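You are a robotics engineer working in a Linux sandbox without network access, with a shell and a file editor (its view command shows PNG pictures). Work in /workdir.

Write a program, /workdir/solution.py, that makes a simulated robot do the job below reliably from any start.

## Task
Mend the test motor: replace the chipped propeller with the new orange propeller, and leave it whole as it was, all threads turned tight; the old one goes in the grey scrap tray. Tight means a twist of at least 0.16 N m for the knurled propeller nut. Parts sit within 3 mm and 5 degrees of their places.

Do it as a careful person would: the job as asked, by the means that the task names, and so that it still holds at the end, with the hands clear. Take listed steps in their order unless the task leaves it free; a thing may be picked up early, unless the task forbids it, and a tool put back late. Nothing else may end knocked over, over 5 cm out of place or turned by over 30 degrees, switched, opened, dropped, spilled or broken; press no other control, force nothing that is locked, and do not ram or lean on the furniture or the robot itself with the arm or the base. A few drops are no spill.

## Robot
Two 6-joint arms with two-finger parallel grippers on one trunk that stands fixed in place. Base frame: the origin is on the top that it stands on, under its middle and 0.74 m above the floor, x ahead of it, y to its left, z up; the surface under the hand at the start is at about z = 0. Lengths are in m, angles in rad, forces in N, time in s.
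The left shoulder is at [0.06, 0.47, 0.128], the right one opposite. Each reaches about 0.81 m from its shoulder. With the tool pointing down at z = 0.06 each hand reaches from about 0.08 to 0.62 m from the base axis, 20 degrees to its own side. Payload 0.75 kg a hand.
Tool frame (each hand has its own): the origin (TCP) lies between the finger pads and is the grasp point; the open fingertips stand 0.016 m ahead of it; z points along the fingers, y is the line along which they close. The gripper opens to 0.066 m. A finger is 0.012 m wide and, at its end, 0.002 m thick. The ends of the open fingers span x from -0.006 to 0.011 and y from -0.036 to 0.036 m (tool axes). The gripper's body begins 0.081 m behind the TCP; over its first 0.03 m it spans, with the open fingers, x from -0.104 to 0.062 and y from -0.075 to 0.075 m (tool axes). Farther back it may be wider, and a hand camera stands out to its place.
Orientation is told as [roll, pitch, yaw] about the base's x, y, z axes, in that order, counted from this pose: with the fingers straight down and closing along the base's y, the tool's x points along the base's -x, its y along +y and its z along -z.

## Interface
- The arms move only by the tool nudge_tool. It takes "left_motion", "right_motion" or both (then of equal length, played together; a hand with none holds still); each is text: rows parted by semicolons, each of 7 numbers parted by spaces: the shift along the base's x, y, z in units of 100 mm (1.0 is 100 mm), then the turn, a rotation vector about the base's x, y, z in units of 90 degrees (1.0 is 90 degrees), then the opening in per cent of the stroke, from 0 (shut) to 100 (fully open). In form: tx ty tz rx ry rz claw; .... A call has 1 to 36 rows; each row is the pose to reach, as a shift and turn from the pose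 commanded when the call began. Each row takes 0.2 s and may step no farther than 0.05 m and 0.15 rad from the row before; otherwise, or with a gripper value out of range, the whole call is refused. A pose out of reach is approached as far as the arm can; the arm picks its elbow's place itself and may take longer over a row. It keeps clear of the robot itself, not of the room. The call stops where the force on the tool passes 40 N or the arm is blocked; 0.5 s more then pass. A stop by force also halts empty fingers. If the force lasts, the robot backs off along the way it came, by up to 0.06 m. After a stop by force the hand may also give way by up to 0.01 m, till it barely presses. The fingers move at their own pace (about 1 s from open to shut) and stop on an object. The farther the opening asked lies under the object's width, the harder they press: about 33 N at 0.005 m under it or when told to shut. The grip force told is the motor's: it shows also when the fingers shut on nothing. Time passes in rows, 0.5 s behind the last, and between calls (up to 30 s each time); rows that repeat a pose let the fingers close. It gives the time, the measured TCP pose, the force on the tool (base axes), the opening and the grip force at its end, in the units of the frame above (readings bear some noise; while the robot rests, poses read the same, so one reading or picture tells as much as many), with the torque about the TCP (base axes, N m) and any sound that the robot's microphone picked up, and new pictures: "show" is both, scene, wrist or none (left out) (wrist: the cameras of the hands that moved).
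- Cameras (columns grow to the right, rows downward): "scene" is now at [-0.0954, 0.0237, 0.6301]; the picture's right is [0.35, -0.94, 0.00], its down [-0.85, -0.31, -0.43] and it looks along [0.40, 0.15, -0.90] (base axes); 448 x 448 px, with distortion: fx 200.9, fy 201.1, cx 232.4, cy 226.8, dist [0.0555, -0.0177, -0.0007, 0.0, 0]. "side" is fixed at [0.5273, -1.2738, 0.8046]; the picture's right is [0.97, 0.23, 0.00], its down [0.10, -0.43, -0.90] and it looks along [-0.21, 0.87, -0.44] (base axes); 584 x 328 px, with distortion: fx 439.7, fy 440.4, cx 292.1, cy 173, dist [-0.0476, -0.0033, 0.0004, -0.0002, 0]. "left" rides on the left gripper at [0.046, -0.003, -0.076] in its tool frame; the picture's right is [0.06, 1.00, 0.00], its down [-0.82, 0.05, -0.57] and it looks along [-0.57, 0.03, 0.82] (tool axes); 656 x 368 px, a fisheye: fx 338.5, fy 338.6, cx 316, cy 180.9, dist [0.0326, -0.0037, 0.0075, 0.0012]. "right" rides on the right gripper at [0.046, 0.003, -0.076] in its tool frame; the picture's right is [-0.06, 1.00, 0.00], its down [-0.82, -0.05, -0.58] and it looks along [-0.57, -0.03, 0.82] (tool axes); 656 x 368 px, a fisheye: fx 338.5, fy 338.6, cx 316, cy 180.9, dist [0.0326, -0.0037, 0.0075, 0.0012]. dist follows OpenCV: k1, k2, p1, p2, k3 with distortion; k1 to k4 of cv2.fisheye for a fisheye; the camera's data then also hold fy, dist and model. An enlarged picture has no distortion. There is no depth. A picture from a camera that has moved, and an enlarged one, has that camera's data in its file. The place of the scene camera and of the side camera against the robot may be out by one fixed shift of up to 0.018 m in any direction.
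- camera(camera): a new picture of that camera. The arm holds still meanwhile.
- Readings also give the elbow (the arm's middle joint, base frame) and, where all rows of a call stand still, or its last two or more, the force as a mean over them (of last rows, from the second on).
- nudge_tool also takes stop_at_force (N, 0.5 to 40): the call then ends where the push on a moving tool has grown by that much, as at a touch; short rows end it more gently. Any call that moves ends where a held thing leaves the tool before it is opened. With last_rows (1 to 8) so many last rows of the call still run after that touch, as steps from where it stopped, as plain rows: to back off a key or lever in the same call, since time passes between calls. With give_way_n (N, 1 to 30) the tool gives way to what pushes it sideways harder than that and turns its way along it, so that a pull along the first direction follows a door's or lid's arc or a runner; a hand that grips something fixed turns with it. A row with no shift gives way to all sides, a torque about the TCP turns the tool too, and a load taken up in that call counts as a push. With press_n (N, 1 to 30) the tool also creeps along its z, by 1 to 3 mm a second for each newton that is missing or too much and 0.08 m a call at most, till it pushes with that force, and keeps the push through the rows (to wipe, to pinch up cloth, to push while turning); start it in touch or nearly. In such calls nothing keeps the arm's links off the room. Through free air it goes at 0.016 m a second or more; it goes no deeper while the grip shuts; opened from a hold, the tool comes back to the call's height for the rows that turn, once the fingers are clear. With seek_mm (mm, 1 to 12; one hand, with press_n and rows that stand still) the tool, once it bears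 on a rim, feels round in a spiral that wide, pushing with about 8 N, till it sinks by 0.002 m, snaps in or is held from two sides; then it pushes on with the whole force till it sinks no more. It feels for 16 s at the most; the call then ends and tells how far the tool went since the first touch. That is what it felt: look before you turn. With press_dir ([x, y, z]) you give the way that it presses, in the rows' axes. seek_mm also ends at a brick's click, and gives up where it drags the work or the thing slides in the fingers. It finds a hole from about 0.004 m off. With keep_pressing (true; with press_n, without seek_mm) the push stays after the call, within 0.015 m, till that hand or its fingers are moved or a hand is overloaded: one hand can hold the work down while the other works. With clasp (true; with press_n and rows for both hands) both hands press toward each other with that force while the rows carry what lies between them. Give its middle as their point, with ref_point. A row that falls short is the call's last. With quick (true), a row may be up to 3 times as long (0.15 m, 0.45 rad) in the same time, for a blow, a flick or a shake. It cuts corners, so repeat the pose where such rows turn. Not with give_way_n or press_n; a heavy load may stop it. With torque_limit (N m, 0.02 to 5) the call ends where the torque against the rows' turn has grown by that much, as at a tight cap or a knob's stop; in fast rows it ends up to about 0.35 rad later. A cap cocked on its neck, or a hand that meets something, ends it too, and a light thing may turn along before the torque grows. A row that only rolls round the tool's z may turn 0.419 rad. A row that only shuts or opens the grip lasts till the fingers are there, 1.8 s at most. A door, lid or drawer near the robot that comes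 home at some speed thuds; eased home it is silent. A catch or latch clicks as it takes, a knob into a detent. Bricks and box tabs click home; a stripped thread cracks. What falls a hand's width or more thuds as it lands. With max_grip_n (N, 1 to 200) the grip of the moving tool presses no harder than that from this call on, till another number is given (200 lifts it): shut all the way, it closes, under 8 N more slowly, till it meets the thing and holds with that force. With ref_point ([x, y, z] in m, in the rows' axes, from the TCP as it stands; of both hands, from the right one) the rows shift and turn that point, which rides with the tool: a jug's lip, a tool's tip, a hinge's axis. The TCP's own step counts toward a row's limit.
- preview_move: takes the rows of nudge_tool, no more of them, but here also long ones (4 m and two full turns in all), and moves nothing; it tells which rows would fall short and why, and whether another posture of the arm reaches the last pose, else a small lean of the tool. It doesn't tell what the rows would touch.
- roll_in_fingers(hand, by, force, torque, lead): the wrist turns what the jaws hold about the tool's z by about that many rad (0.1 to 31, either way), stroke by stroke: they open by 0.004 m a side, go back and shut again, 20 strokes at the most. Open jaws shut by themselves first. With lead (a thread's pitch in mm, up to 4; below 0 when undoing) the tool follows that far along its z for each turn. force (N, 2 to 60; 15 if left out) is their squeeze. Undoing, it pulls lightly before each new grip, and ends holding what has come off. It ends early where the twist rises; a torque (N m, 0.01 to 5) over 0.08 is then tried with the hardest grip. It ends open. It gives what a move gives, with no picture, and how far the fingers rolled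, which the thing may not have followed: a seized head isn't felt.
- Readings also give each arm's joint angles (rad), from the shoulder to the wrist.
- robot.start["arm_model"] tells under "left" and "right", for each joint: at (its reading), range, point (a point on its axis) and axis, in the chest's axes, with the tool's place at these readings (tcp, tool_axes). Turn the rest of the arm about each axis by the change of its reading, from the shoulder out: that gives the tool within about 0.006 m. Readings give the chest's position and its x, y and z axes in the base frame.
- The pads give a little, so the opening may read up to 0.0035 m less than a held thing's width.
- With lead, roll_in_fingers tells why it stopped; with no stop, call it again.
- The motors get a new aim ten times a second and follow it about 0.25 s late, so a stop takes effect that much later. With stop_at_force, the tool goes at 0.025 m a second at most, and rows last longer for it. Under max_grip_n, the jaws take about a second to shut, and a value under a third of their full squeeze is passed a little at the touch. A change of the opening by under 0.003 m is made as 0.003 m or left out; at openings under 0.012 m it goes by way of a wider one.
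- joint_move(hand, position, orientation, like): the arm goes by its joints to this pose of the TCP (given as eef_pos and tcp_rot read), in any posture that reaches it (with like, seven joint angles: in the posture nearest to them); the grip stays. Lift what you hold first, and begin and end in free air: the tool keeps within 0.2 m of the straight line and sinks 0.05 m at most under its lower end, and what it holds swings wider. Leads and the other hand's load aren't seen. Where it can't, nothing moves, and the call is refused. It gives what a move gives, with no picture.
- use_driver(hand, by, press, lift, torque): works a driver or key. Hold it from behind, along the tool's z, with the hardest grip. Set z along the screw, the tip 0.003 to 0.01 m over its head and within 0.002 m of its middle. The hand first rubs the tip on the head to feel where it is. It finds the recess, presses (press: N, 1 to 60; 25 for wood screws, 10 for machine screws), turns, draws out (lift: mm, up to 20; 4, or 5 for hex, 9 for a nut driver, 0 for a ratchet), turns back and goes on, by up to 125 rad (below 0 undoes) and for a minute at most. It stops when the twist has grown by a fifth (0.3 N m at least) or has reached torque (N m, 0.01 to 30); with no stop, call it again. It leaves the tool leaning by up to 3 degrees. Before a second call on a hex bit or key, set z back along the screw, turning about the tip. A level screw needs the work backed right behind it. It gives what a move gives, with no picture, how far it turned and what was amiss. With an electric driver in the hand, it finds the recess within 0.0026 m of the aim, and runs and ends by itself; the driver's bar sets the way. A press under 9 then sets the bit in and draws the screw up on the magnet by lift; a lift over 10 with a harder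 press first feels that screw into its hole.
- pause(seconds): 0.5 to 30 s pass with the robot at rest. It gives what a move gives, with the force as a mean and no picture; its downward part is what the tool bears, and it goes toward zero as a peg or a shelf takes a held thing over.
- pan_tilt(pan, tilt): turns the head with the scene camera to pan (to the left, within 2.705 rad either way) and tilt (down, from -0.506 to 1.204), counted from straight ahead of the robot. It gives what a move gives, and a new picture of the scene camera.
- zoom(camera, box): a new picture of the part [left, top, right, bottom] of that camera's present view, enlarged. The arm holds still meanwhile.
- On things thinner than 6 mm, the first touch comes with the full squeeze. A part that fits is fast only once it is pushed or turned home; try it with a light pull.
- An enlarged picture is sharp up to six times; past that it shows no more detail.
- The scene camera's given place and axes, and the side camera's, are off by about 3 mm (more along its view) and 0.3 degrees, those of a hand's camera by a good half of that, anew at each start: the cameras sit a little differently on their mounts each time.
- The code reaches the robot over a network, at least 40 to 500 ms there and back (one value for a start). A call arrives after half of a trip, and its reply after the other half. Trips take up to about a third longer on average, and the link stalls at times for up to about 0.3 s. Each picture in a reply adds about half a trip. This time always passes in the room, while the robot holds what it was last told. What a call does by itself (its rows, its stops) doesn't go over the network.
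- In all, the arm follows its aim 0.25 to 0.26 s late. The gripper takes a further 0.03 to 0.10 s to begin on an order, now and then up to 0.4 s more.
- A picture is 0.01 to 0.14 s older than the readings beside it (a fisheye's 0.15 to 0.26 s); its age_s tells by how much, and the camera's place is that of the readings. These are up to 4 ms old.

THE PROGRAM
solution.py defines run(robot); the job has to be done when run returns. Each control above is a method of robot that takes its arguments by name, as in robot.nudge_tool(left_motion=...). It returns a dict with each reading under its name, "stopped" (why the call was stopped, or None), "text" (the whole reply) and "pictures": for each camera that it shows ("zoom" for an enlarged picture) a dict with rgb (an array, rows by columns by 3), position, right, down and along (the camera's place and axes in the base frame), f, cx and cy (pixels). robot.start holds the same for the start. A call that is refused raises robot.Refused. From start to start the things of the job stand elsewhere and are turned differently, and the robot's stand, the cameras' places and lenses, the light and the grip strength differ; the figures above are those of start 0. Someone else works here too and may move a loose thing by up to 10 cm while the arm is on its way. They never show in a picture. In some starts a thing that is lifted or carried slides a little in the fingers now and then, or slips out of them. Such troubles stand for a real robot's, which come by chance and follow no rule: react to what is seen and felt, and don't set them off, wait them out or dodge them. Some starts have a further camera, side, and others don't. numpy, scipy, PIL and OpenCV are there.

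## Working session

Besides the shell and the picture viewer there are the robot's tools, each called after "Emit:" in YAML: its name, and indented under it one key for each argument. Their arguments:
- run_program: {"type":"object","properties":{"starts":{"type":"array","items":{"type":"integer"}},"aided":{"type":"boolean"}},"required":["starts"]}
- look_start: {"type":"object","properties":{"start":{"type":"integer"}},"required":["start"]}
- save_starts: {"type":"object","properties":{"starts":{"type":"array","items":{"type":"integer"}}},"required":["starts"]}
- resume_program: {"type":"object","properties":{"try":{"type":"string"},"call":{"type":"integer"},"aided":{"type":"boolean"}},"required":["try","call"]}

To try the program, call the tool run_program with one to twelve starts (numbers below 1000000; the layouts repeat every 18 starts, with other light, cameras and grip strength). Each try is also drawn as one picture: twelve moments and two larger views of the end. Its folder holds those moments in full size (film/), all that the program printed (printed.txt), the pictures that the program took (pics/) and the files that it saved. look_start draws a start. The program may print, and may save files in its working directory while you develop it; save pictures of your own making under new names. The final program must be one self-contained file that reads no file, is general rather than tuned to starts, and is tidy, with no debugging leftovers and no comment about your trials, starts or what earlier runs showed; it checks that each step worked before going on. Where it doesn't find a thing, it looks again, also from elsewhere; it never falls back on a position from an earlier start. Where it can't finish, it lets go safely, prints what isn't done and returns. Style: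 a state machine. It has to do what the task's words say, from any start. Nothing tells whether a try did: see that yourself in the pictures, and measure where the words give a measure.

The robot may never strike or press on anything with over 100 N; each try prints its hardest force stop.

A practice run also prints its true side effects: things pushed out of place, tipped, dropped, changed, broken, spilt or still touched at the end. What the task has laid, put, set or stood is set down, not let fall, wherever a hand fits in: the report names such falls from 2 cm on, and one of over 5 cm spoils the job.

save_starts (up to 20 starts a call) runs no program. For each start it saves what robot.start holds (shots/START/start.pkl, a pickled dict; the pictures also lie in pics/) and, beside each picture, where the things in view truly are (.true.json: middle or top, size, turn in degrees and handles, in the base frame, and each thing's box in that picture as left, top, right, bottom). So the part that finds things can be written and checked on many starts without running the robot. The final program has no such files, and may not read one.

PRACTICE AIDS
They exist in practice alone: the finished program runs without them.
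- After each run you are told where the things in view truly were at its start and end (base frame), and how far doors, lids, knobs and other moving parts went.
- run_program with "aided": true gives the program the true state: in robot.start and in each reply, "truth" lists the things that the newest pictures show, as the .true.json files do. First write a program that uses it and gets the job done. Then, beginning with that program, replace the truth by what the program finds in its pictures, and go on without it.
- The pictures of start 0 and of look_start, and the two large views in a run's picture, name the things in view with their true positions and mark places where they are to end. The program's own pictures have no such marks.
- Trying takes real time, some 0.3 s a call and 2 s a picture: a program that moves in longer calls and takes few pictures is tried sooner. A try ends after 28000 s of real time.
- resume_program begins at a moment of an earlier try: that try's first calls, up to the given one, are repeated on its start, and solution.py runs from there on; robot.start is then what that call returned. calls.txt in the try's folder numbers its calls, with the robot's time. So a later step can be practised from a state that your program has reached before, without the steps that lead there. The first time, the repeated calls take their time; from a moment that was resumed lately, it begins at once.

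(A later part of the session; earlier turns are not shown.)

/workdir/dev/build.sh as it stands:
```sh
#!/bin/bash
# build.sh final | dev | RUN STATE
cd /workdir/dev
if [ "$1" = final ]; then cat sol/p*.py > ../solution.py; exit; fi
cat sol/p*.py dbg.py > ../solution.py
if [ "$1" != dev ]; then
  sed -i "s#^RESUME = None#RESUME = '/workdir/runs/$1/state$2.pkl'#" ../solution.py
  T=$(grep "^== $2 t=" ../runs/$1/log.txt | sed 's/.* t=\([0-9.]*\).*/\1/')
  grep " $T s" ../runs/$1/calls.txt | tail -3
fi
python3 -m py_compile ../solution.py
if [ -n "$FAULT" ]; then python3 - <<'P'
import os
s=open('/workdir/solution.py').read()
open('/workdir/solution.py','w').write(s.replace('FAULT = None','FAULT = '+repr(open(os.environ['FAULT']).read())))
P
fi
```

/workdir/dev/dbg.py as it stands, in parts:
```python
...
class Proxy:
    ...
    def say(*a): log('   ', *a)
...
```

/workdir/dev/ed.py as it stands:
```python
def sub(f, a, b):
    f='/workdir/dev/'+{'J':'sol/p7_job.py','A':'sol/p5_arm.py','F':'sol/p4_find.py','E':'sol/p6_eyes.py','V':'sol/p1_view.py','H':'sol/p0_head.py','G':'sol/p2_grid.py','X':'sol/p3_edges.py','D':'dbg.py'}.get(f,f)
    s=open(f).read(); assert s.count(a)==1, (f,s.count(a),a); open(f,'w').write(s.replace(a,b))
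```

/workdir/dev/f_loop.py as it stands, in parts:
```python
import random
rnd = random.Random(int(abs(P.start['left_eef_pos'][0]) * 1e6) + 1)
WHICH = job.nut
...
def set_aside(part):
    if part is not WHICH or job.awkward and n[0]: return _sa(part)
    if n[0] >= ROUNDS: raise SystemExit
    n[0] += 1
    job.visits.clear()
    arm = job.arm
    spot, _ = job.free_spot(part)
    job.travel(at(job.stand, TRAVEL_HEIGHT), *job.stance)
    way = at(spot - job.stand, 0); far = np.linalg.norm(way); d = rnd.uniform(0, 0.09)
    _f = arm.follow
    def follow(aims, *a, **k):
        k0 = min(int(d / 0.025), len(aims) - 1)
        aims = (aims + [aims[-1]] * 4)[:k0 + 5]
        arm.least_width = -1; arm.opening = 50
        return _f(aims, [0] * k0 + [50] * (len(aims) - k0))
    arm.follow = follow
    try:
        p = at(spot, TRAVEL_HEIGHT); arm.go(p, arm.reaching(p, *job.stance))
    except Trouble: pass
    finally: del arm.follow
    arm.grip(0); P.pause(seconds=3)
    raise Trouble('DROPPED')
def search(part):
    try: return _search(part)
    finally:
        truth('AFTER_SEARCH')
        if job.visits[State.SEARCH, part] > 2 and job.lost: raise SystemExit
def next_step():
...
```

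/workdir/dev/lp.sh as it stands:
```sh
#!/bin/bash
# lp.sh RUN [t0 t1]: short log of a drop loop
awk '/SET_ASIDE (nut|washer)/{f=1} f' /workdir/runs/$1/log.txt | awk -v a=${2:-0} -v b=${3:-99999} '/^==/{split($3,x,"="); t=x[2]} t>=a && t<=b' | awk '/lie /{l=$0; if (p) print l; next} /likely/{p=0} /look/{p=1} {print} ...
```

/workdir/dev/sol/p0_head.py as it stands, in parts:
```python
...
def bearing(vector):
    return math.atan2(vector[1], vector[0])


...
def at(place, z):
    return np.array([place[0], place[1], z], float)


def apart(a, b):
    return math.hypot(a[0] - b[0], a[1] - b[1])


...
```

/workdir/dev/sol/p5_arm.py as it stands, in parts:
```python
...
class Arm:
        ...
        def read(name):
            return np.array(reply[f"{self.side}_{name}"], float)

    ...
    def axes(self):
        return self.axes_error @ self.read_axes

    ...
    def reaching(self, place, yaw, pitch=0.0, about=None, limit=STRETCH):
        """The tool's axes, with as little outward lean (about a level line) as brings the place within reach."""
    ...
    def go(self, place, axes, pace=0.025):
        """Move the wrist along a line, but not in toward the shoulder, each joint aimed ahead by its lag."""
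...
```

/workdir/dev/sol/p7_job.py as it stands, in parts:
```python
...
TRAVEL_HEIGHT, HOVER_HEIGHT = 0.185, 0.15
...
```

View /workdir/runs/058_start2/film.png

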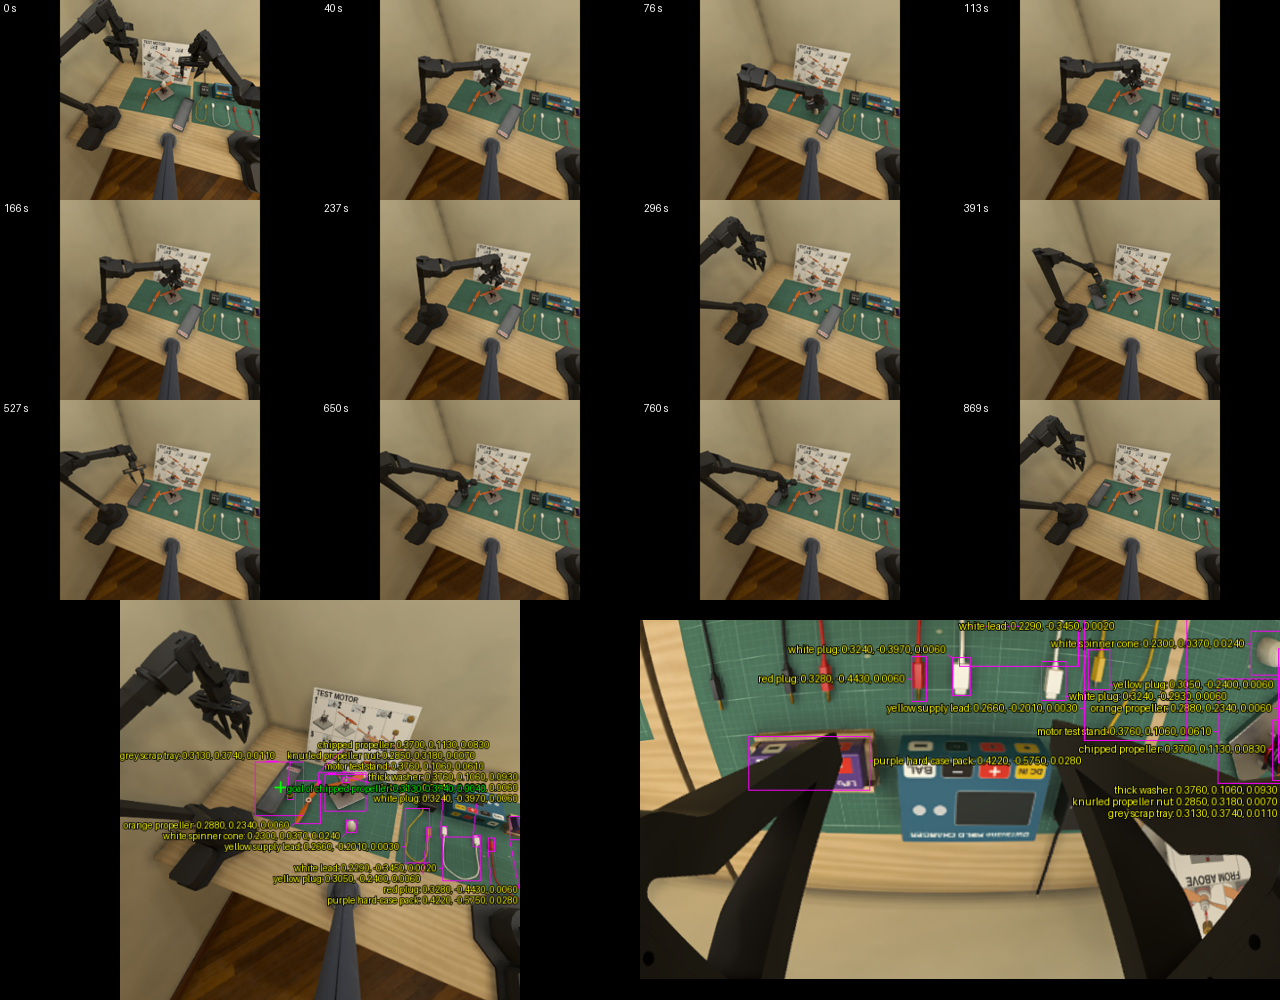

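```bash
cd /workdir/dev; for s in 6 8 9; do echo; ./lp.sh 058_start$s | grep -v "approach" | cut -c1-130; done
```

```text
== 6 t=212.2 SET_ASIDE nut [knurlnut [288. 57. 135.] -2 0]
!! SET_ASIDE (nut): DROPPED
== 7 t=224.9 SEARCH nut [knurlnut [535. -1. 7.] 13 0]
 likely [([553.1, -7.2, 0. ])]
 AFTER_SEARCH 1 294.8 (294.8, ([535., -1., 7.]), 13, 0) stand [306. 54. 0.]
== 8 t=294.8 PICK_UP nut [knurlnut [535. -1. 7.] 13 0]
== 9 t=314.6 SET_ASIDE nut [knurlnut [476. 8. 176.] 13 0]
== 10 t=342.7 PICK_UP nut [knurlnut [441. 225. 7.] -21 0]
== 11 t=372.0 SET_ASIDE nut [knurlnut [439. 221. 172.] -22 1]
!! SET_ASIDE (nut): DROPPED
== 12 t=391.0 SEARCH nut [knurlnut [317. 95. 19.] -175 0]
 likely [([324.9, 86.4, 12. ]), ([332.3, 87.5, 12. ]), ([324.9, 86.8, 12. ]), ([269.9, 206.1, 0. ])]
!! While looking for the nut: the hand cannot get at that place
 likely [([325.2, 86.6, 12. ]), ([324.9, 86.6, 12. ])]
 likely [([333.9, 89.9, 12. ]), ([331.7, 92.4, 12. ]), ([335.4, 86.7, 12. ])]
 AFTER_SEARCH 2 528.9 (528.9, ([317., 95., 19.]), -175, 0) stand [306. 54. 0.]
!! SEARCH (nut): it cannot be found
== 13 t=528.9 SEARCH nut [knurlnut [317. 95. 19.] -175 0]
 likely [([324.9, 86.4, 12. ]), ([332.3, 88.9, 12. ]), ([324.2, 87.5, 12. ]), ([270. , 206.1, 0. ])]
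!! While looking for the nut: the hand cannot get at that place
 likely [([324.5, 86.8, 12. ])]
 likely [([334.1, 89.9, 12. ]), ([330.2, 88.2, 12. ]), ([333.6, 90.4, 12. ]), ([329.8, 85.7, 12. ])]
 likely [([334., 90., 12.]), ([335.8, 95.4, 12. ])]
 likely [([334.2, 89.8, 12. ])]
 likely [([333.9, 89.7, 12. ]), ([338.4, 89. , 12. ])]
 AFTER_SEARCH 2 676.3 (676.3, ([317., 95., 19.]), -175, 0) stand [306. 54. 0.]
!! SEARCH (nut): it cannot be found
== 14 t=676.3 SEARCH nut [knurlnut [317. 95. 19.] -175 0]
 likely [([332.3, 88.9, 12. ]), ([324.9, 86.4, 12. ]), ([324.2, 87.5, 12. ]), ([270. , 206.1, 0. ])]
 AFTER_SEARCH 2 710.6 (710.6, ([317., 95., 19.]), -175, 0) stand [306. 54. 0.]
== 15 t=710.6 PICK_UP nut [knurlnut [317. 95. 19.] -175 0]
== 16 t=731.2 TURN_OVER nut [knurlnut [343. 126. 173.] -176 0]
== 17 t=862.6 PICK_UP nut [knurlnut [437. 232. 7.] -51 180]
== 18 t=886.6 TURN_OVER nut [knurlnut [440. 229. 172.] -52 180]
== 19 t=1028.3 PICK_UP nut [knurlnut [437. 233. 7.] -111 0]
== 20 t=1057.7 SET_ASIDE nut [knurlnut [437. 235. 170.] -113 1]
!! SET_ASIDE (nut): DROPPED
== 21 t=1076.8 SEARCH nut [knurlnut [320. 93. 19.] 89 0]
 likely [([337.3, 88.1, 12. ]), ([335.2, 90.5, 12. ]), ([337.4, 88.1, 12. ])]
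 AFTER_SEARCH 3 1223.0 (1223.0, ([320., 93., 19.]), 89, 0) stand [306. 54. 0.]
== 22 t=1223.0 PICK_UP nut [knurlnut [320. 93. 19.] 89 0]
== 23 t=1246.6 SET_ASIDE nut [knurlnut [344. 122. 175.] 90 0]
== 24 t=1272.4 PICK_UP nut [knurlnut [440. 222. 7.] -158 0]
!! PICK_UP (nut): it is not where it was
== 25 t=1291.0 SEARCH nut [knurlnut [477. 272. 7.] -146 0]
 likely [([494.4, 266. , 0. ]), ([494.3, 266. , 0. ])]
 AFTER_SEARCH 3 1323.6 (1323.6, ([477., 272., 7.]), -146, 0) stand [306. 54. 0.]
== 26 t=1323.6 PICK_UP nut [knurlnut [477. 272. 7.] -146 0]
== 27 t=1342.9 SET_ASIDE nut [knurlnut [475. 273. 172.] -147 0]
!! SET_ASIDE (nut): DROPPED
== 28 t=1362.8 SEARCH nut [knurlnut [313. 100. 19.] 88 0]
 likely [([326.6, 92.7, 12. ]), ([319.2, 91.3, 12. ])]
 AFTER_SEARCH 4 1392.0 (1392.0, ([313., 100., 19.]), 88, 0) stand [306. 54. 0.]
== 29 t=1392.0 PICK_UP nut [knurlnut [313. 100. 19.] 88 0]
== 30 t=1413.3 SET_ASIDE nut [knurlnut [324. 115. 171.] 89 0]
== 31 t=1432.5 PICK_UP nut [knurlnut [440. 224. 7.] 179 0]
== 32 t=1463.9 SET_ASIDE nut [knurlnut [440. 226. 174.] 179 0]
!! SET_ASIDE (nut): DROPPED
== 33 t=1482.9 SEARCH nut [knurlnut [330. 174. 7.] 13 0]
 likely [([348. , 168.3, 0. ]), ([348. , 168.2, 0. ])]
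 AFTER_SEARCH 5 1512.2 (1512.2, ([330., 174., 7.]), 13, 0) stand [306. 54. 0.]
== 34 t=1512.2 PICK_UP nut [knurlnut [330. 174. 7.] 13 0]
== 35 t=1531.9 SET_ASIDE nut [knurlnut [329. 173. 173.] 13 0]
!! SET_ASIDE (nut): DROPPED
== 36 t=1545.0 SEARCH nut [knurlnut [371. 216. 8.] 2 6]
 likely [([390. , 209.9, 0. ]), ([396.6, 211.1, 0. ])]
 AFTER_SEARCH 6 1574.6 (1574.6, ([371., 216., 8.]), 2, 6) stand [306. 54. 0.]
== 37 t=1574.6 PICK_UP nut [knurlnut [371. 216. 8.] 2 6]
== 38 t=1593.6 SET_ASIDE nut [knurlnut [372. 214. 174.] 1 6]

== 6 t=234.6 SET_ASIDE nut [knurlnut [368. 73. 135.] -2 0] 
!! SET_ASIDE (nut): DROPPED
== 7 t=248.9 SEARCH nut [knurlnut [381. 128. 19.] -30 180] 
 likely [([385.9, 120. , 12. ]), ([386.9, 119.3, 12. ])]
 likely [([396.3, 121.6, 12. ])]
 likely [([388.7, 119.9, 12. ])]
 likely [([397.4, 122.4, 12. ]), ([397.3, 122.5, 12. ])]
 likely [([401.6, 127.7, 12. ]), ([397.8, 122.6, 12. ])]
 AFTER_SEARCH 1 371.4 (371.4, ([381., 128., 19.]), -30, 180) stand [385. 68. 0.]
== 8 t=371.4 PICK_UP nut [knurlnut [381. 128. 19.] -30 180] 
== 9 t=393.1 TURN_OVER nut [knurlnut [402. 181. 173.] -31 180] 
== 10 t=513.2 PICK_UP nut [knurlnut [322. 294. 7.] 128 0] 
== 11 t=542.5 SET_ASIDE nut [knurlnut [319. 294. 173.] 127 0] 
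!! SET_ASIDE (nut): DROPPED
== 12 t=559.5 SEARCH nut [knurlnut [227. 569. 13.] -117 90] 
 likely [([278.2, 227.6, 0. ])]
 AFTER_SEARCH 2 590.8 (590.8, ([227., 569., 13.]), -117, 90) stand [385. 68. 0.]
== 13 t=590.8 PICK_UP nut [knurlnut [227. 569. 13.] -117 90] 
!! PICK_UP (nut): it is not where it was
== 14 t=596.9 SEARCH nut [knurlnut [227. 569. 13.] -117 90] 
 likely [([245.7, 563.3, 0. ])]
!! While looking for the nut: the hand cannot get at that place
 likely [([257.2, 239.7, 0. ])]
 AFTER_SEARCH 2 742.7 (742.7, ([227., 569., 13.]), -117, 90) stand [385. 68. 0.]
!! SEARCH (nut): it cannot be found
== 15 t=742.7 SEARCH nut [knurlnut [227. 569. 13.] -117 90] 
 likely [([245.5, 563. , 0. ])]
!! While looking for the nut: the hand cannot get at that place
 likely [([257. , 239.4, 0. ])]
 AFTER_SEARCH 2 865.4 (865.4, ([227., 569., 13.]), -117, 90) stand [385. 68. 0.]

== 6 t=213.3 SET_ASIDE nut [knurlnut [441. 45. 134.] 1 0] 
!! SET_ASIDE (nut): DROPPED
== 7 t=225.9 SEARCH nut [knurlnut [401. 91. 19.] 3 0] 
 likely [([419.3, 85.5, 12. ]), ([419.3, 85.6, 12. ])]
 AFTER_SEARCH 1 257.0 (257.0, ([401., 91., 19.]), 3, 0) stand [461. 42. 0.]
== 8 t=257.0 PICK_UP nut [knurlnut [401. 91. 19.] 3 0] 
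== 9 t=275.8 SET_ASIDE nut [knurlnut [365. 134. 175.] 2 0] 
== 10 t=290.9 PICK_UP nut [knurlnut [339. 173. 7.] -13 0] 
== 11 t=313.7 SET_ASIDE nut [knurlnut [348. 189. 170.] -17 1] 
!! SET_ASIDE (nut): DROPPED
== 12 t=327.4 SEARCH nut [knurlnut [340. 174. 7.] 45 180] 
 likely [([359.2, 169.2, 0. ])]
 AFTER_SEARCH 2 354.9 (354.9, ([340., 174., 7.]), 45, 180) stand [461. 42. 0.]
== 13 t=354.9 PICK_UP nut [knurlnut [340. 174. 7.] 45 180] 
== 14 t=372.4 TURN_OVER nut [knurlnut [351. 189. 172.] 44 180] 
== 15 t=475.8 PICK_UP nut [knurlnut [302. 145. 7.] 85 0] 
== 16 t=496.2 SET_ASIDE nut [knurlnut [312. 161. 172.] 79 0] 
!! SET_ASIDE (nut): DROPPED
== 17 t=509.3 SEARCH nut [knurlnut [ 549. -116. 13.] 96 90] 
 likely [([ 568.2, -120.5, 0. ]), ([ 564.7, -120.8, 0. ])]
!! While looking for the nut: the hand cannot get at that place
 AFTER_SEARCH 3 643.0 (643.0, ([ 549., -116., 13.]), 96, 90) stand [461. 42. 0.]
!! SEARCH (nut): it cannot be found
== 18 t=643.0 SEARCH nut [knurlnut [ 549. -116. 13.] 96 90] 
 likely [([ 568.4, -121.4, 0. ])]
!! While looking for the nut: the hand cannot get at that place
 AFTER_SEARCH 3 789.7 (789.7, ([ 549., -116., 13.]), 96, 90) stand [461. 42. 0.]
!! SEARCH (nut): it cannot be found
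== 19 t=789.7 SEARCH nut [knurlnut [ 549. -116. 13.] 96 90] 
 likely [([ 567.9, -121.1, 0. ]), ([ 568.2, -121.1, 0. ])]
!! While looking for the nut: the hand cannot get at that place
 AFTER_SEARCH 3 899.5 (899.5, ([ 549., -116., 13.]), 96, 90) stand [461. 42. 0.]
```

```bash
cd /workdir/dev; cat > e25.py <<'E'
from ed import sub
sub('J', '''    """Points on the fingers, open for a part that wide, on its way out, and on the gripper's body; in tool axes."""''',
 '''    """Points on and between the fingers, open for a part that wide, and on the gripper's body; in tool axes."""''')
sub('J', '''    way_out = [[i * width / 2, 0, -back] for back in backs[4:] for i in sides]
''', '''    between = [[0, y, -back] for back in backs[:2] for y in np.linspace(-1, 1, 21) * (width / 2 + 0.009)]
    way_out = [[i * width / 2, 0, -back] for back in backs[4:] for i in sides]
''')
sub('J', 'np.array(fingers + way_out)', 'np.array(fingers + between + way_out)')
sub('J', '''        return float(np.maximum([0.006 - gap, 0.02 - gap, 0.012 - sight, 0.015 - leaflet], 0) @ [150, 20, 60, 40])
''', '''        shortfalls = -gap, 0.006 - gap, 0.02 - gap, 0.012 - sight, 0.015 - leaflet
        return float(np.maximum(shortfalls, 0) @ [1000, 150, 20, 60, 40])
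''')
sub('J', "if all(apart(place, other) > 0.015 for other in tried)", "if all(apart(place, other) > 0.006 for other in tried)")
E
python3 e25.py
python3 - <<'E'
s=open('f_loop.py').read()
s=s.replace("p = at(spot, TRAVEL_HEIGHT); arm.go(p, arm.reaching(p, *job.stance))",
"p = at(spot, TRAVEL_HEIGHT); yw = job.stance[0] + bearing(p - arm.shoulder) - bearing(job.stand - arm.shoulder); arm.go(p, arm.reaching(p, yw, job.stance[1]))")
s=s.replace("    except Trouble: pass\n","    except Trouble as t: say('FAULTMOVE', t)\n").replace("* 1e6) + 1)","* 1e6) + 2)").replace("> 2 and job.lost","> 1 and job.lost")
open('f_loop.py','w').write(s)
E
grep -c "== " ../runs/058_start2/log.txt; FAULT= ./build.sh 058_start2 7
```

```text
23
162 266.1 s nudge_tool
```

Emit:
resume_program:
  try: "058_start2"
  call: 162
  aided: true

```text
start 2: the program ran to its end; ended at 1386 s after 705 calls; force stops 0; side effects: none; picture: runs/059_start2/film.png
truly, at the start (base frame, m): motor test stand middle [0.376, 0.106, 0.061], turned -44.0 degrees; orange propeller middle [0.288, 0.234, 0.006], turned 177.0 degrees; white spinner cone middle [0.376, 0.106, 0.115], turned -44.0 degrees; chipped propeller middle [0.369, 0.113, 0.083], turned -44.0 degrees; scrap top [0.215, -0.078, 0.004], turned -105.0 degrees; grey scrap tray middle [0.215, -0.078, 0.011], turned -105.0 degrees; yellow supply lead middle [0.266, -0.201, 0.003]; yellow plug middle [0.305, -0.24, 0.006], turned -90.0 degrees; leaflet middle [0.593, 0.125, 0.133], turned -91.0 degrees; white plug middle [0.324, -0.293, 0.006], turned -90.0 degrees; white lead middle [0.229, -0.345, 0.002]; white plug middle [0.324, -0.397, 0.006], turned -90.0 degrees
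truly, at the end (base frame, m): motor test stand middle [0.376, 0.106, 0.061], turned -44.0 degrees; orange propeller middle [0.375, 0.106, 0.083], turned -44.0 degrees; white spinner cone middle [0.376, 0.106, 0.115], turned -43.0 degrees; chipped propeller middle [0.224, -0.084, 0.01], turned 166.0 degrees; scrap top [0.214, -0.079, 0.004], turned -105.0 degrees; red plug middle [0.328, -0.443, 0.006], turned -90.0 degrees; white plug middle [0.324, -0.397, 0.006], turned -90.0 degrees; white lead middle [0.229, -0.345, 0.002]; white plug middle [0.324, -0.293, 0.006], turned -90.0 degrees; purple hard-case pack middle [0.422, -0.575, 0.028], turned -90.0 degrees; yellow plug middle [0.305, -0.24, 0.006], turned -90.0 degrees; yellow supply lead middle [0.266, -0.201, 0.003]; grey scrap tray middle [0.214, -0.079, 0.011], turned -105.0 degrees
PICK_UP (washer): it is not where it was
The motor is mended.
```

```bash
cd /workdir/dev; grep -E "^==|^!!|approach|tipspot" ../runs/059_start2/log.txt | sed -E 's/\[(motor|orang|white|chipp)[a-z]* \[[^]]*\] [-0-9]* [-0-9]*\] ?//g; s/  +/ /g' | cut -c1-150; FAULT=f_loop.py ./build.sh dev
```

```text
== 1 t=266.1 SEARCH nut 
 approach [290.1 -40.8 0. ] [78.8 0. ]
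 approach [288.5 -40. -0. ] [435. 0.]
== 2 t=343.2 TAKE_OFF washer [thickwas [376. 106. 93.] -49 0] [knurlnut [271. -35. 13.] -105 90]
== 3 t=379.3 SET_ASIDE washer [thickwas [376. 106. 133.] -47 0] [knurlnut [271. -35. 13.] -105 90]
 approach [238. 146. 0.] [45. -0.6]
== 4 t=408.9 TAKE_OFF chipped propeller [thickwas [222. 150. 4.] -152 0] [knurlnut [271. -35. 13.] -105 90]
== 5 t=447.4 SCRAP chipped propeller [thickwas [222. 150. 4.] -152 0] [knurlnut [271. -35. 13.] -105 90]
== 6 t=481.9 PICK_UP new propeller [thickwas [222. 150. 4.] -152 0] [knurlnut [271. -35. 13.] -105 90]
 approach [306.7 229.3 0. ] [11.6 0. ]
 approach [304.9 229.6 0. ] [371. 0.]
== 7 t=513.7 PUT_ON new propeller [thickwas [222. 150. 4.] -152 0] [knurlnut [271. -35. 13.] -105 90]
== 8 t=577.3 PICK_UP washer [thickwas [222. 150. 4.] -152 0] [knurlnut [271. -35. 13.] -105 90]
 approach [237.9 145. 0. ] [45. 0.]
 approach [238.8 145.3 0. ] [45. 0.]
!! PICK_UP (washer): it is not where it was
== 9 t=606.3 SEARCH washer [thickwas [138. 172. 4.] -149 0] [knurlnut [271. -35. 13.] -105 90]
 approach [156.6 166.9 0. ] [348.8 0. ]
 approach [154.9 168. 0. ] [348.8 0. ]
== 10 t=624.8 PICK_UP washer [thickwas [138. 172. 4.] -149 0] [knurlnut [271. -35. 13.] -105 90]
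 approach [154.9 168. 0. ] [348.8 0. ]
 approach [154.9 167.6 0. ] [348.8 0. ]
== 11 t=646.4 PUT_ON washer [thickwas [136. 172. 170.] -150 1] [knurlnut [271. -35. 13.] -105 90]
== 12 t=690.8 PICK_UP nut [thickwas [376. 106. 93.] 13 0] [knurlnut [271. -35. 13.] -105 90]
 approach [288.5 -40. -0. ] [435. 0.]
 approach [288.5 -39.6 0. ] [436.8 0. ]
== 13 t=729.9 LAY_FLAT nut [thickwas [376. 106. 93.] 13 0] [knurlnut [270. -38. 176.] -82 94]
 tipspot [298. 314. 0.] 22
== 14 t=764.5 PICK_UP nut [thickwas [376. 106. 93.] 13 0] [knurlnut [280. 317. 13.] 22 90]
 approach [298. 314. 0.] [288.2 0. ]
 approach [297.2 312.8 -0. ] [293. 0.]
== 15 t=801.6 LAY_FLAT nut [thickwas [376. 106. 93.] 13 0] [knurlnut [280. 317. 171.] 23 90]
 tipspot [298. 314. 0.] 22
== 16 t=843.3 PICK_UP nut [thickwas [376. 106. 93.] 13 0] [knurlnut [273. 314. 7.] 67 180]
 approach [298. 314. 0.] [291.5 0. ]
 approach [290.3 309.6 0. ] [359. 0.]
== 17 t=879.6 TURN_OVER nut [thickwas [376. 106. 93.] 13 0] [knurlnut [272. 313. 173.] 66 179]
 tipspot [298. 314. 0.] 22
 approach [298. 314. 0.] [359. -0.3]
== 18 t=1013.4 PICK_UP nut [thickwas [376. 106. 93.] 13 0] [knurlnut [273. 326. 7.] -22 0]
 approach [298. 314. 0.] [281.2 0. ]
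 approach [290.1 321.9 0. ] [303.8 0. ]
== 19 t=1050.6 PUT_ON nut [thickwas [376. 106. 93.] 13 0] [knurlnut [273. 326. 172.] -23 1]
== 20 t=1082.0 SCREW_ON nut [thickwas [376. 107. 93.] 14 0] [knurlnut [376. 106. 112.] -175 0]
== 21 t=1257.6 PICK_UP spinner [thickwas [376. 107. 93.] 13 0] [knurlnut [376. 106. 104.] -166 0]
 approach [249.1 32.1 0. ] [45. 0.]
 approach [246.9 32.7 0. ] [33.8 0. ]
== 22 t=1301.1 PUT_ON spinner [thickwas [376. 107. 93.] 13 0] [knurlnut [376. 106. 104.] -166 0]
== 23 t=1337.7 SNAP_ON spinner [thickwas [376. 107. 93.] 13 0] [knurlnut [376. 106. 104.] -166 0]
== 24 t=1371.6 INSPECT [thickwas [376. 107. 93.] 13 0] [knurlnut [376. 106. 104.] -166 0]
== 25 t=1385.1 DONE [thickwas [376. 107. 93.] 13 0] [knurlnut [376. 106. 104.] -166 0]
!! The motor is mended.
```

Emit:
run_program:
  starts: [5,7,10,11,12,13,14,15]
  aided: true

```text
start 5: the program ran to its end; ended at 503 s after 242 calls; force stops 0; side effects: none; picture: runs/060_start5/film.png
truly, at the start (base frame, m): motor test stand middle [0.388, 0.048, 0.061], turned -82.0 degrees; orange propeller middle [0.255, 0.214, 0.006], turned 178.0 degrees; white spinner cone middle [0.388, 0.048, 0.115], turned -82.0 degrees; chipped propeller middle [0.386, 0.058, 0.083], turned -82.0 degrees; scrap top [0.194, -0.119, 0.004], turned -84.0 degrees; grey scrap tray middle [0.194, -0.119, 0.011], turned -84.0 degrees; yellow supply lead middle [0.266, -0.25, 0.003]; yellow plug middle [0.305, -0.29, 0.006], turned -90.0 degrees; leaflet middle [0.597, 0.072, 0.133], turned -92.0 degrees; white plug middle [0.325, -0.343, 0.006], turned -90.0 degrees; white lead middle [0.229, -0.395, 0.002]
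truly, at the end (base frame, m): motor test stand middle [0.387, 0.049, 0.061], turned -82.0 degrees; orange propeller middle [0.255, 0.214, 0.006], turned 178.0 degrees; thick washer middle [0.387, 0.049, 0.093], turned -82.0 degrees; knurled propeller nut middle [0.346, 0.03, 0.019], turned 13.0 degrees; white spinner cone middle [0.239, 0.112, 0.024], turned -121.0 degrees; chipped propeller middle [0.386, 0.058, 0.083], turned -82.0 degrees; scrap top [0.194, -0.119, 0.004], turned -84.0 degrees; leaflet middle [0.597, 0.072, 0.133], turned -92.0 degrees; white plug middle [0.325, -0.447, 0.006], turned -90.0 degrees; white lead middle [0.229, -0.395, 0.002]; red plug middle [0.328, -0.493, 0.006], turned -90.0 degrees; white plug middle [0.325, -0.343, 0.006], turned -90.0 degrees; yellow plug middle [0.305, -0.29, 0.006], turned -90.0 degrees; grey scrap tray middle [0.194, -0.119, 0.011], turned -84.0 degrees; yellow supply lead middle [0.266, -0.25, 0.003]; purple hard-case pack middle [0.422, -0.625, 0.028], turned -90.0 degrees
SET_ASIDE (nut): DROPPED
While looking for the nut: the hand cannot get at that place
While looking for the nut: the hand cannot get at that place
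SEARCH (nut): it cannot be found
While looking for the nut: the hand cannot get at that place
While looking for the nut: the hand cannot get at that place

start 7: the program ran to its end; ended at 995 s after 512 calls; force stops 0; side effects: none; picture: runs/060_start7/film.png
truly, at the start (base frame, m): motor test stand middle [0.315, 0.146, 0.061], turned -25.0 degrees; orange propeller middle [0.296, 0.281, 0.006], turned -6.0 degrees; white spinner cone middle [0.315, 0.146, 0.115], turned -25.0 degrees; chipped propeller middle [0.306, 0.151, 0.083], turned -25.0 degrees; scrap top [0.201, -0.063, 0.004], turned -83.0 degrees; purple hard-case pack middle [0.422, -0.575, 0.028], turned -90.0 degrees; red plug middle [0.328, -0.443, 0.006], turned -90.0 degrees; white plug middle [0.324, -0.397, 0.006], turned -90.0 degrees; white plug middle [0.324, -0.293, 0.006], turned -90.0 degrees; white lead middle [0.229, -0.345, 0.002]; yellow plug middle [0.305, -0.24, 0.006], turned -90.0 degrees; yellow supply lead middle [0.266, -0.201, 0.003]
truly, at the end (base frame, m): motor test stand middle [0.315, 0.146, 0.061], turned -25.0 degrees; orange propeller middle [0.296, 0.281, 0.006], turned -6.0 degrees; thick washer middle [0.315, 0.146, 0.093], turned 1.0 degrees; knurled propeller nut middle [0.337, 0.185, 0.067], turned 142.0 degrees; white spinner cone middle [0.344, 0.352, 0.024], turned 68.0 degrees; chipped propeller middle [0.306, 0.144, 0.083], turned 15.0 degrees; scrap top [0.201, -0.063, 0.004], turned -83.0 degrees; purple hard-case pack middle [0.422, -0.575, 0.028], turned -90.0 degrees; red plug middle [0.328, -0.443, 0.006], turned -90.0 degrees; white plug middle [0.324, -0.397, 0.006], turned -90.0 degrees; white plug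 middle [0.324, -0.293, 0.006], turned -90.0 degrees; white lead middle [0.229, -0.345, 0.002]; leaflet middle [0.573, 0.043, 0.133], turned -91.0 degrees; yellow plug middle [0.305, -0.24, 0.006], turned -90.0 degrees; yellow supply lead middle [0.266, -0.201, 0.003]; grey scrap tray middle [0.201, -0.063, 0.011], turned -83.0 degrees
SET_ASIDE (nut): DROPPED
SET_ASIDE (nut): DROPPED
While looking for the nut: the hand cannot get at that place
While looking for the nut: the hand cannot get at that place
SEARCH (nut): it cannot be found
PICK_UP (nut): it is not where it was
While looking for the nut: the hand cannot get at that place
PICK_UP (nut): it is not where it was
While looking for the nut: the hand cannot get at that place
While looking for the nut: the hand cannot get at that place
While looking for the nut: the hand cannot get at that place

start 10: the program ran to its end; ended at 525 s after 242 calls; force stops 0; side effects: none; picture: runs/060_start10/film.png
truly, at the start (base frame, m): motor test stand middle [0.344, 0.117, 0.061], turned -66.0 degrees; orange propeller middle [0.254, 0.319, 0.006], turned -39.0 degrees; white spinner cone middle [0.344, 0.117, 0.115], turned -66.0 degrees; chipped propeller middle [0.34, 0.126, 0.083], turned -66.0 degrees; scrap top [0.23, -0.069, 0.004], turned -72.0 degrees; grey scrap tray middle [0.23, -0.069, 0.011], turned -72.0 degrees; yellow supply lead middle [0.266, -0.251, 0.003]; leaflet middle [0.566, 0.057, 0.133], turned -88.0 degrees; yellow plug middle [0.305, -0.29, 0.006], turned -90.0 degrees; white plug middle [0.324, -0.343, 0.006], turned -90.0 degrees; white lead middle [0.229, -0.395, 0.002]
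truly, at the end (base frame, m): motor test stand middle [0.344, 0.117, 0.061], turned -66.0 degrees; orange propeller middle [0.254, 0.319, 0.006], turned -39.0 degrees; thick washer middle [0.344, 0.117, 0.093], turned -66.0 degrees; knurled propeller nut middle [0.37, 0.156, 0.019], turned 36.0 degrees; white spinner cone middle [0.229, 0.232, 0.024], turned 160.0 degrees; chipped propeller middle [0.34, 0.125, 0.083], turned -66.0 degrees; scrap top [0.23, -0.069, 0.004], turned -72.0 degrees; white plug middle [0.324, -0.447, 0.006], turned -90.0 degrees; white lead middle [0.229, -0.395, 0.002]; leaflet middle [0.566, 0.057, 0.133], turned -88.0 degrees; white plug middle [0.324, -0.343, 0.006], turned -90.0 degrees; red plug middle [0.328, -0.493, 0.006], turned -90.0 degrees; grey scrap tray middle [0.23, -0.069, 0.011], turned -72.0 degrees; yellow plug middle [0.305, -0.29, 0.006], turned -90.0 degrees; yellow supply lead middle [0.266, -0.251, 0.003]; purple hard-case pack middle [0.422, -0.625, 0.028], turned -90.0 degrees
SET_ASIDE (nut): DROPPED
While looking for the nut: the hand cannot get at that place
While looking for the nut: the hand cannot get at that place
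SEARCH (nut): it cannot be found
While looking for the nut: a move was stopped (stopped in row 7 (left hand): the arm was blocked; the commanded pose is now the measured one)
While looking for the nut: the hand cannot get at that place

start 11: the program ran to its end; ended at 898 s after 580 calls; force stops 0; side effects: none; picture: runs/060_start11/film.png
truly, at the start (base frame, m): motor test stand middle [0.344, 0.16, 0.061], turned -71.0 degrees; orange propeller middle [0.367, 0.332, 0.006], turned -1.0 degrees; white spinner cone middle [0.344, 0.16, 0.115], turned -71.0 degrees; chipped propeller middle [0.341, 0.169, 0.083], turned -71.0 degrees; scrap top [0.292, 0.012, 0.004], turned -91.0 degrees; purple hard-case pack middle [0.472, -0.525, 0.028], turned -90.0 degrees; red plug middle [0.378, -0.393, 0.006], turned -90.0 degrees; white plug middle [0.374, -0.347, 0.006], turned -90.0 degrees; white lead middle [0.279, -0.295, 0.002]; white plug middle [0.374, -0.243, 0.006], turned -90.0 degrees; yellow plug middle [0.355, -0.19, 0.006], turned -90.0 degrees; leaflet middle [0.623, 0.198, 0.133], turned -91.0 degrees; yellow supply lead middle [0.316, -0.151, 0.003]; green receiver battery middle [0.358, -0.85, 0.015], turned -6.0 degrees; orange receiver middle [0.258, -0.85, 0.009], turned -170.0 degrees
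truly, at the end (base frame, m): motor test stand middle [0.344, 0.16, 0.061], turned -71.0 degrees; orange propeller middle [0.367, 0.332, 0.006], turned -1.0 degrees; thick washer middle [0.344, 0.16, 0.093], turned -44.0 degrees; knurled propeller nut middle [0.335, 0.072, 0.013], turned -63.0 degrees; white spinner cone middle [0.353, 0.406, 0.024], turned 102.0 degrees; chipped propeller middle [0.338, 0.168, 0.083], turned -51.0 degrees; scrap top [0.292, 0.014, 0.004], turned -90.0 degrees; purple hard-case pack middle [0.472, -0.525, 0.028], turned -90.0 degrees; red plug middle [0.378, -0.393, 0.006], turned -90.0 degrees; white plug middle [0.374, -0.347, 0.006], turned -90.0 degrees; grey scrap tray middle [0.292, 0.014, 0.011], turned -90.0 degrees; white lead middle [0.279, -0.295, 0.002]; white plug middle [0.374, -0.243, 0.006], turned -90.0 degrees; leaflet middle [0.623, 0.198, 0.133], turned -91.0 degrees; yellow plug middle [0.355, -0.19, 0.006], turned -90.0 degrees; yellow supply lead middle [0.316, -0.151, 0.003]
SET_ASIDE (nut): DROPPED
SET_ASIDE (nut): DROPPED
While looking for the nut: a place is out of reach
SEARCH (nut): it cannot be found
PICK_UP (nut): the fingers met something
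PICK_UP (nut): the fingers met something
PICK_UP (nut): the fingers met something
PICK_UP (nut): the fingers met something
PICK_UP (nut): the fingers met something
PICK_UP (nut): the fingers met something
PICK_UP (nut): it is not where it was
While looking for the nut: a place is out of reach
While looking for the nut: the hand cannot get at that place
While looking for the nut: a place is out of reach

start 12: the program ran to its end; ended at 493 s after 246 calls; force stops 0; side effects: none; picture: runs/060_start12/film.png
truly, at the start (base frame, m): motor test stand middle [0.375, 0.141, 0.061], turned -92.0 degrees; orange propeller middle [0.365, 0.355, 0.006], turned -48.0 degrees; white spinner cone middle [0.375, 0.141, 0.115], turned -92.0 degrees; chipped propeller middle [0.375, 0.151, 0.083], turned -92.0 degrees; scrap top [0.229, -0.085, 0.004], turned -66.0 degrees; grey scrap tray middle [0.229, -0.085, 0.011], turned -66.0 degrees; yellow supply lead middle [0.316, -0.25, 0.003]; yellow plug middle [0.355, -0.29, 0.006], turned -90.0 degrees; leaflet middle [0.629, 0.012, 0.133], turned -86.0 degrees; white plug middle [0.375, -0.343, 0.006], turned -90.0 degrees; white lead middle [0.279, -0.395, 0.002]
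truly, at the end (base frame, m): motor test stand middle [0.375, 0.141, 0.061], turned -92.0 degrees; orange propeller middle [0.365, 0.355, 0.006], turned -48.0 degrees; thick washer middle [0.375, 0.141, 0.093], turned -92.0 degrees; knurled propeller nut middle [0.058, 0.032, 0.013], turned -168.0 degrees; white spinner cone middle [0.298, 0.284, 0.024], turned 135.0 degrees; chipped propeller middle [0.375, 0.151, 0.083], turned -90.0 degrees; scrap top [0.229, -0.085, 0.004], turned -66.0 degrees; white lead middle [0.279, -0.395, 0.002]; white plug middle [0.375, -0.447, 0.006], turned -90.0 degrees; red plug middle [0.378, -0.493, 0.006], turned -90.0 degrees; white plug middle [0.375, -0.343, 0.006], turned -90.0 degrees; yellow plug middle [0.355, -0.29, 0.006], turned -90.0 degrees; yellow supply lead middle [0.316, -0.25, 0.003]; leaflet middle [0.629, 0.012, 0.133], turned -86.0 degrees; grey scrap tray middle [0.229, -0.085, 0.011], turned -66.0 degrees; purple hard-case pack middle [0.472, -0.625, 0.028], turned -90.0 degrees
SET_ASIDE (nut): DROPPED
While looking for the nut: a move was stopped (stopped in row 5 (left hand): the arm was blocked (upper arm on something outside); the commanded pose is now the measured one)
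SEARCH (nut): it cannot be found
While looking for the nut: a move was stopped (stopped in row 5 (left hand): the arm was blocked (upper arm on something outside); the commanded pose is now the measured one)

start 13: the program ran to its end; ended at 1513 s after 1025 calls; force stops 0; side effects: ms nut is still touched; ms nut was dropped, not set down; picture: runs/060_start13/film.png
truly, at the start (base frame, m): motor test stand middle [0.326, 0.129, 0.061], turned -97.0 degrees; orange propeller middle [0.274, 0.304, 0.006], turned 30.0 degrees; white spinner cone middle [0.326, 0.129, 0.115], turned -97.0 degrees; chipped propeller middle [0.327, 0.139, 0.083], turned -97.0 degrees; scrap top [0.277, -0.07, 0.004], turned -73.0 degrees; grey scrap tray middle [0.277, -0.07, 0.011], turned -73.0 degrees; yellow supply lead middle [0.316, -0.251, 0.003]; yellow plug middle [0.355, -0.29, 0.006], turned -90.0 degrees; leaflet middle [0.618, 0.117, 0.133], turned -87.0 degrees; white plug middle [0.374, -0.343, 0.006], turned -90.0 degrees; white lead middle [0.279, -0.395, 0.002]
truly, at the end (base frame, m): motor test stand middle [0.326, 0.13, 0.061], turned -97.0 degrees; orange propeller middle [0.274, 0.304, 0.006], turned 30.0 degrees; knurled propeller nut middle [0.222, 0.125, 0.173], turned -78.0 degrees; white spinner cone middle [0.49, 0.242, 0.024], turned 173.0 degrees; chipped propeller middle [0.325, 0.139, 0.083], turned -82.0 degrees; scrap top [0.306, -0.094, 0.006], turned -6.0 degrees; white lead middle [0.279, -0.395, 0.002]; grey scrap tray middle [0.306, -0.094, 0.013], turned -6.0 degrees; white plug middle [0.374, -0.447, 0.006], turned -90.0 degrees; red plug middle [0.378, -0.493, 0.006], turned -90.0 degrees; white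 plug middle [0.374, -0.343, 0.006], turned -90.0 degrees; yellow plug middle [0.355, -0.29, 0.006], turned -90.0 degrees; yellow supply lead middle [0.316, -0.251, 0.003]; purple hard-case pack middle [0.472, -0.625, 0.028], turned -90.0 degrees; leaflet middle [0.619, 0.117, 0.133], turned -87.0 degrees
SET_ASIDE (nut): DROPPED
SEARCH (nut): it cannot be found
PICK_UP (nut): it is not where it was
SET_ASIDE (nut): DROPPED
SET_ASIDE (nut): DROPPED
SET_ASIDE (nut): DROPPED
PICK_UP (nut): the fingers met something
SET_ASIDE (nut): DROPPED
SET_ASIDE (nut): DROPPED

start 14: the program ran to its end; ended at 1529 s after 872 calls; force stops 0; side effects: ms nut was dropped, not set down; picture: runs/060_start14/film.png
truly, at the start (base frame, m): motor test stand middle [0.411, 0.073, 0.061], turned -110.0 degrees; orange propeller middle [0.337, 0.238, 0.006], turned -176.0 degrees; white spinner cone middle [0.411, 0.073, 0.115], turned -110.0 degrees; chipped propeller middle [0.414, 0.082, 0.083], turned -110.0 degrees; scrap top [0.285, -0.098, 0.004], turned -77.0 degrees; grey scrap tray middle [0.285, -0.098, 0.011], turned -77.0 degrees; yellow supply lead middle [0.316, -0.251, 0.003]; leaflet middle [0.624, -0.004, 0.133], turned -88.0 degrees; yellow plug middle [0.355, -0.29, 0.006], turned -90.0 degrees; white plug middle [0.374, -0.343, 0.006], turned -90.0 degrees; white lead middle [0.279, -0.395, 0.002]; white plug middle [0.374, -0.447, 0.006], turned -90.0 degrees
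truly, at the end (base frame, m): motor test stand middle [0.411, 0.073, 0.061], turned -110.0 degrees; orange propeller middle [0.337, 0.238, 0.006], turned -176.0 degrees; thick washer middle [0.411, 0.072, 0.093], turned -47.0 degrees; knurled propeller nut middle [0.432, 0.13, 0.019], turned 57.0 degrees; white spinner cone middle [0.27, 0.151, 0.024], turned -22.0 degrees; chipped propeller middle [0.404, 0.08, 0.083], turned -45.0 degrees; scrap top [0.285, -0.098, 0.004], turned -77.0 degrees; white lead middle [0.279, -0.395, 0.002]; white plug middle [0.374, -0.447, 0.006], turned -90.0 degrees; red plug middle [0.378, -0.493, 0.006], turned -90.0 degrees; white plug middle [0.374, -0.343, 0.006], turned -90.0 degrees; leaflet middle [0.632, -0.006, 0.133], turned -90.0 degrees; yellow plug middle [0.355, -0.29, 0.006], turned -90.0 degrees; yellow supply lead middle [0.316, -0.251, 0.003]; grey scrap tray middle [0.285, -0.098, 0.011], turned -77.0 degrees; purple hard-case pack middle [0.472, -0.625, 0.028], turned -90.0 degrees
SET_ASIDE (nut): DROPPED
SET_ASIDE (nut): DROPPED
SET_ASIDE (nut): DROPPED
PICK_UP (nut): the fingers met something
PICK_UP (nut): it is not where it was
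SET_ASIDE (nut): DROPPED
SET_ASIDE (nut): DROPPED
While looking for the nut: the hand cannot get at that place
SET_ASIDE (nut): DROPPED
PICK_UP (nut): it is not where it was

start 15: the program ran to its end; ended at 1181 s after 696 calls; force stops 0; side effects: ms nut was dropped, not set down; picture: runs/060_start15/film.png
truly, at the start (base frame, m): motor test stand middle [0.382, 0.099, 0.061], turned -67.0 degrees; orange propeller middle [0.33, 0.285, 0.006], turned 151.0 degrees; white spinner cone middle [0.382, 0.099, 0.115], turned -67.0 degrees; chipped propeller middle [0.379, 0.108, 0.083], turned -67.0 degrees; scrap top [0.263, -0.123, 0.004], turned -76.0 degrees; grey scrap tray middle [0.263, -0.123, 0.011], turned -76.0 degrees; yellow supply lead middle [0.316, -0.25, 0.003]; yellow plug middle [0.355, -0.29, 0.006], turned -90.0 degrees; leaflet middle [0.618, 0.097, 0.133], turned -86.0 degrees; white plug middle [0.375, -0.343, 0.006], turned -90.0 degrees; white lead middle [0.279, -0.395, 0.002]
truly, at the end (base frame, m): motor test stand middle [0.382, 0.099, 0.061], turned -67.0 degrees; orange propeller middle [0.33, 0.285, 0.006], turned 151.0 degrees; thick washer middle [0.383, 0.099, 0.093], turned 1.0 degrees; knurled propeller nut middle [0.418, 0.059, 0.019], turned -20.0 degrees; white spinner cone middle [0.275, 0.22, 0.024], turned -169.0 degrees; chipped propeller middle [0.373, 0.098, 0.083], turned 7.0 degrees; scrap top [0.257, -0.124, 0.004], turned -75.0 degrees; white lead middle [0.279, -0.395, 0.002]; white plug middle [0.375, -0.447, 0.006], turned -90.0 degrees; red plug middle [0.378, -0.493, 0.006], turned -90.0 degrees; white plug middle [0.375, -0.343, 0.006], turned -90.0 degrees; yellow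 plug middle [0.355, -0.29, 0.006], turned -90.0 degrees; yellow supply lead middle [0.316, -0.25, 0.003]; purple hard-case pack middle [0.472, -0.625, 0.028], turned -90.0 degrees; grey scrap tray middle [0.257, -0.124, 0.011], turned -75.0 degrees
SET_ASIDE (nut): DROPPED
SET_ASIDE (nut): DROPPED
SET_ASIDE (nut): DROPPED
SET_ASIDE (nut): DROPPED
TURN_OVER (nut): it is not where it was
SET_ASIDE (nut): DROPPED
While looking for the nut: the hand cannot get at that place
PICK_UP (nut): the hand cannot get at that place
PICK_UP (nut): the hand cannot get at that place
PICK_UP (nut): the hand cannot get at that place
PICK_UP (nut): the hand cannot get at that place
PICK_UP (nut): the hand cannot get at that place
PICK_UP (nut): the hand cannot get at that place
PICK_UP (nut): the hand cannot get at that place
PICK_UP (nut): the hand cannot get at that place
PICK_UP (nut): the hand cannot get at that place
PICK_UP (nut): the hand cannot get at that place
Not done: the new propeller is not on the motor; the nut is not on the motor; the spinner is not on the motor; the chipped propeller is not in the tray; the nut is not tight; the spinner has not snapped home.
```

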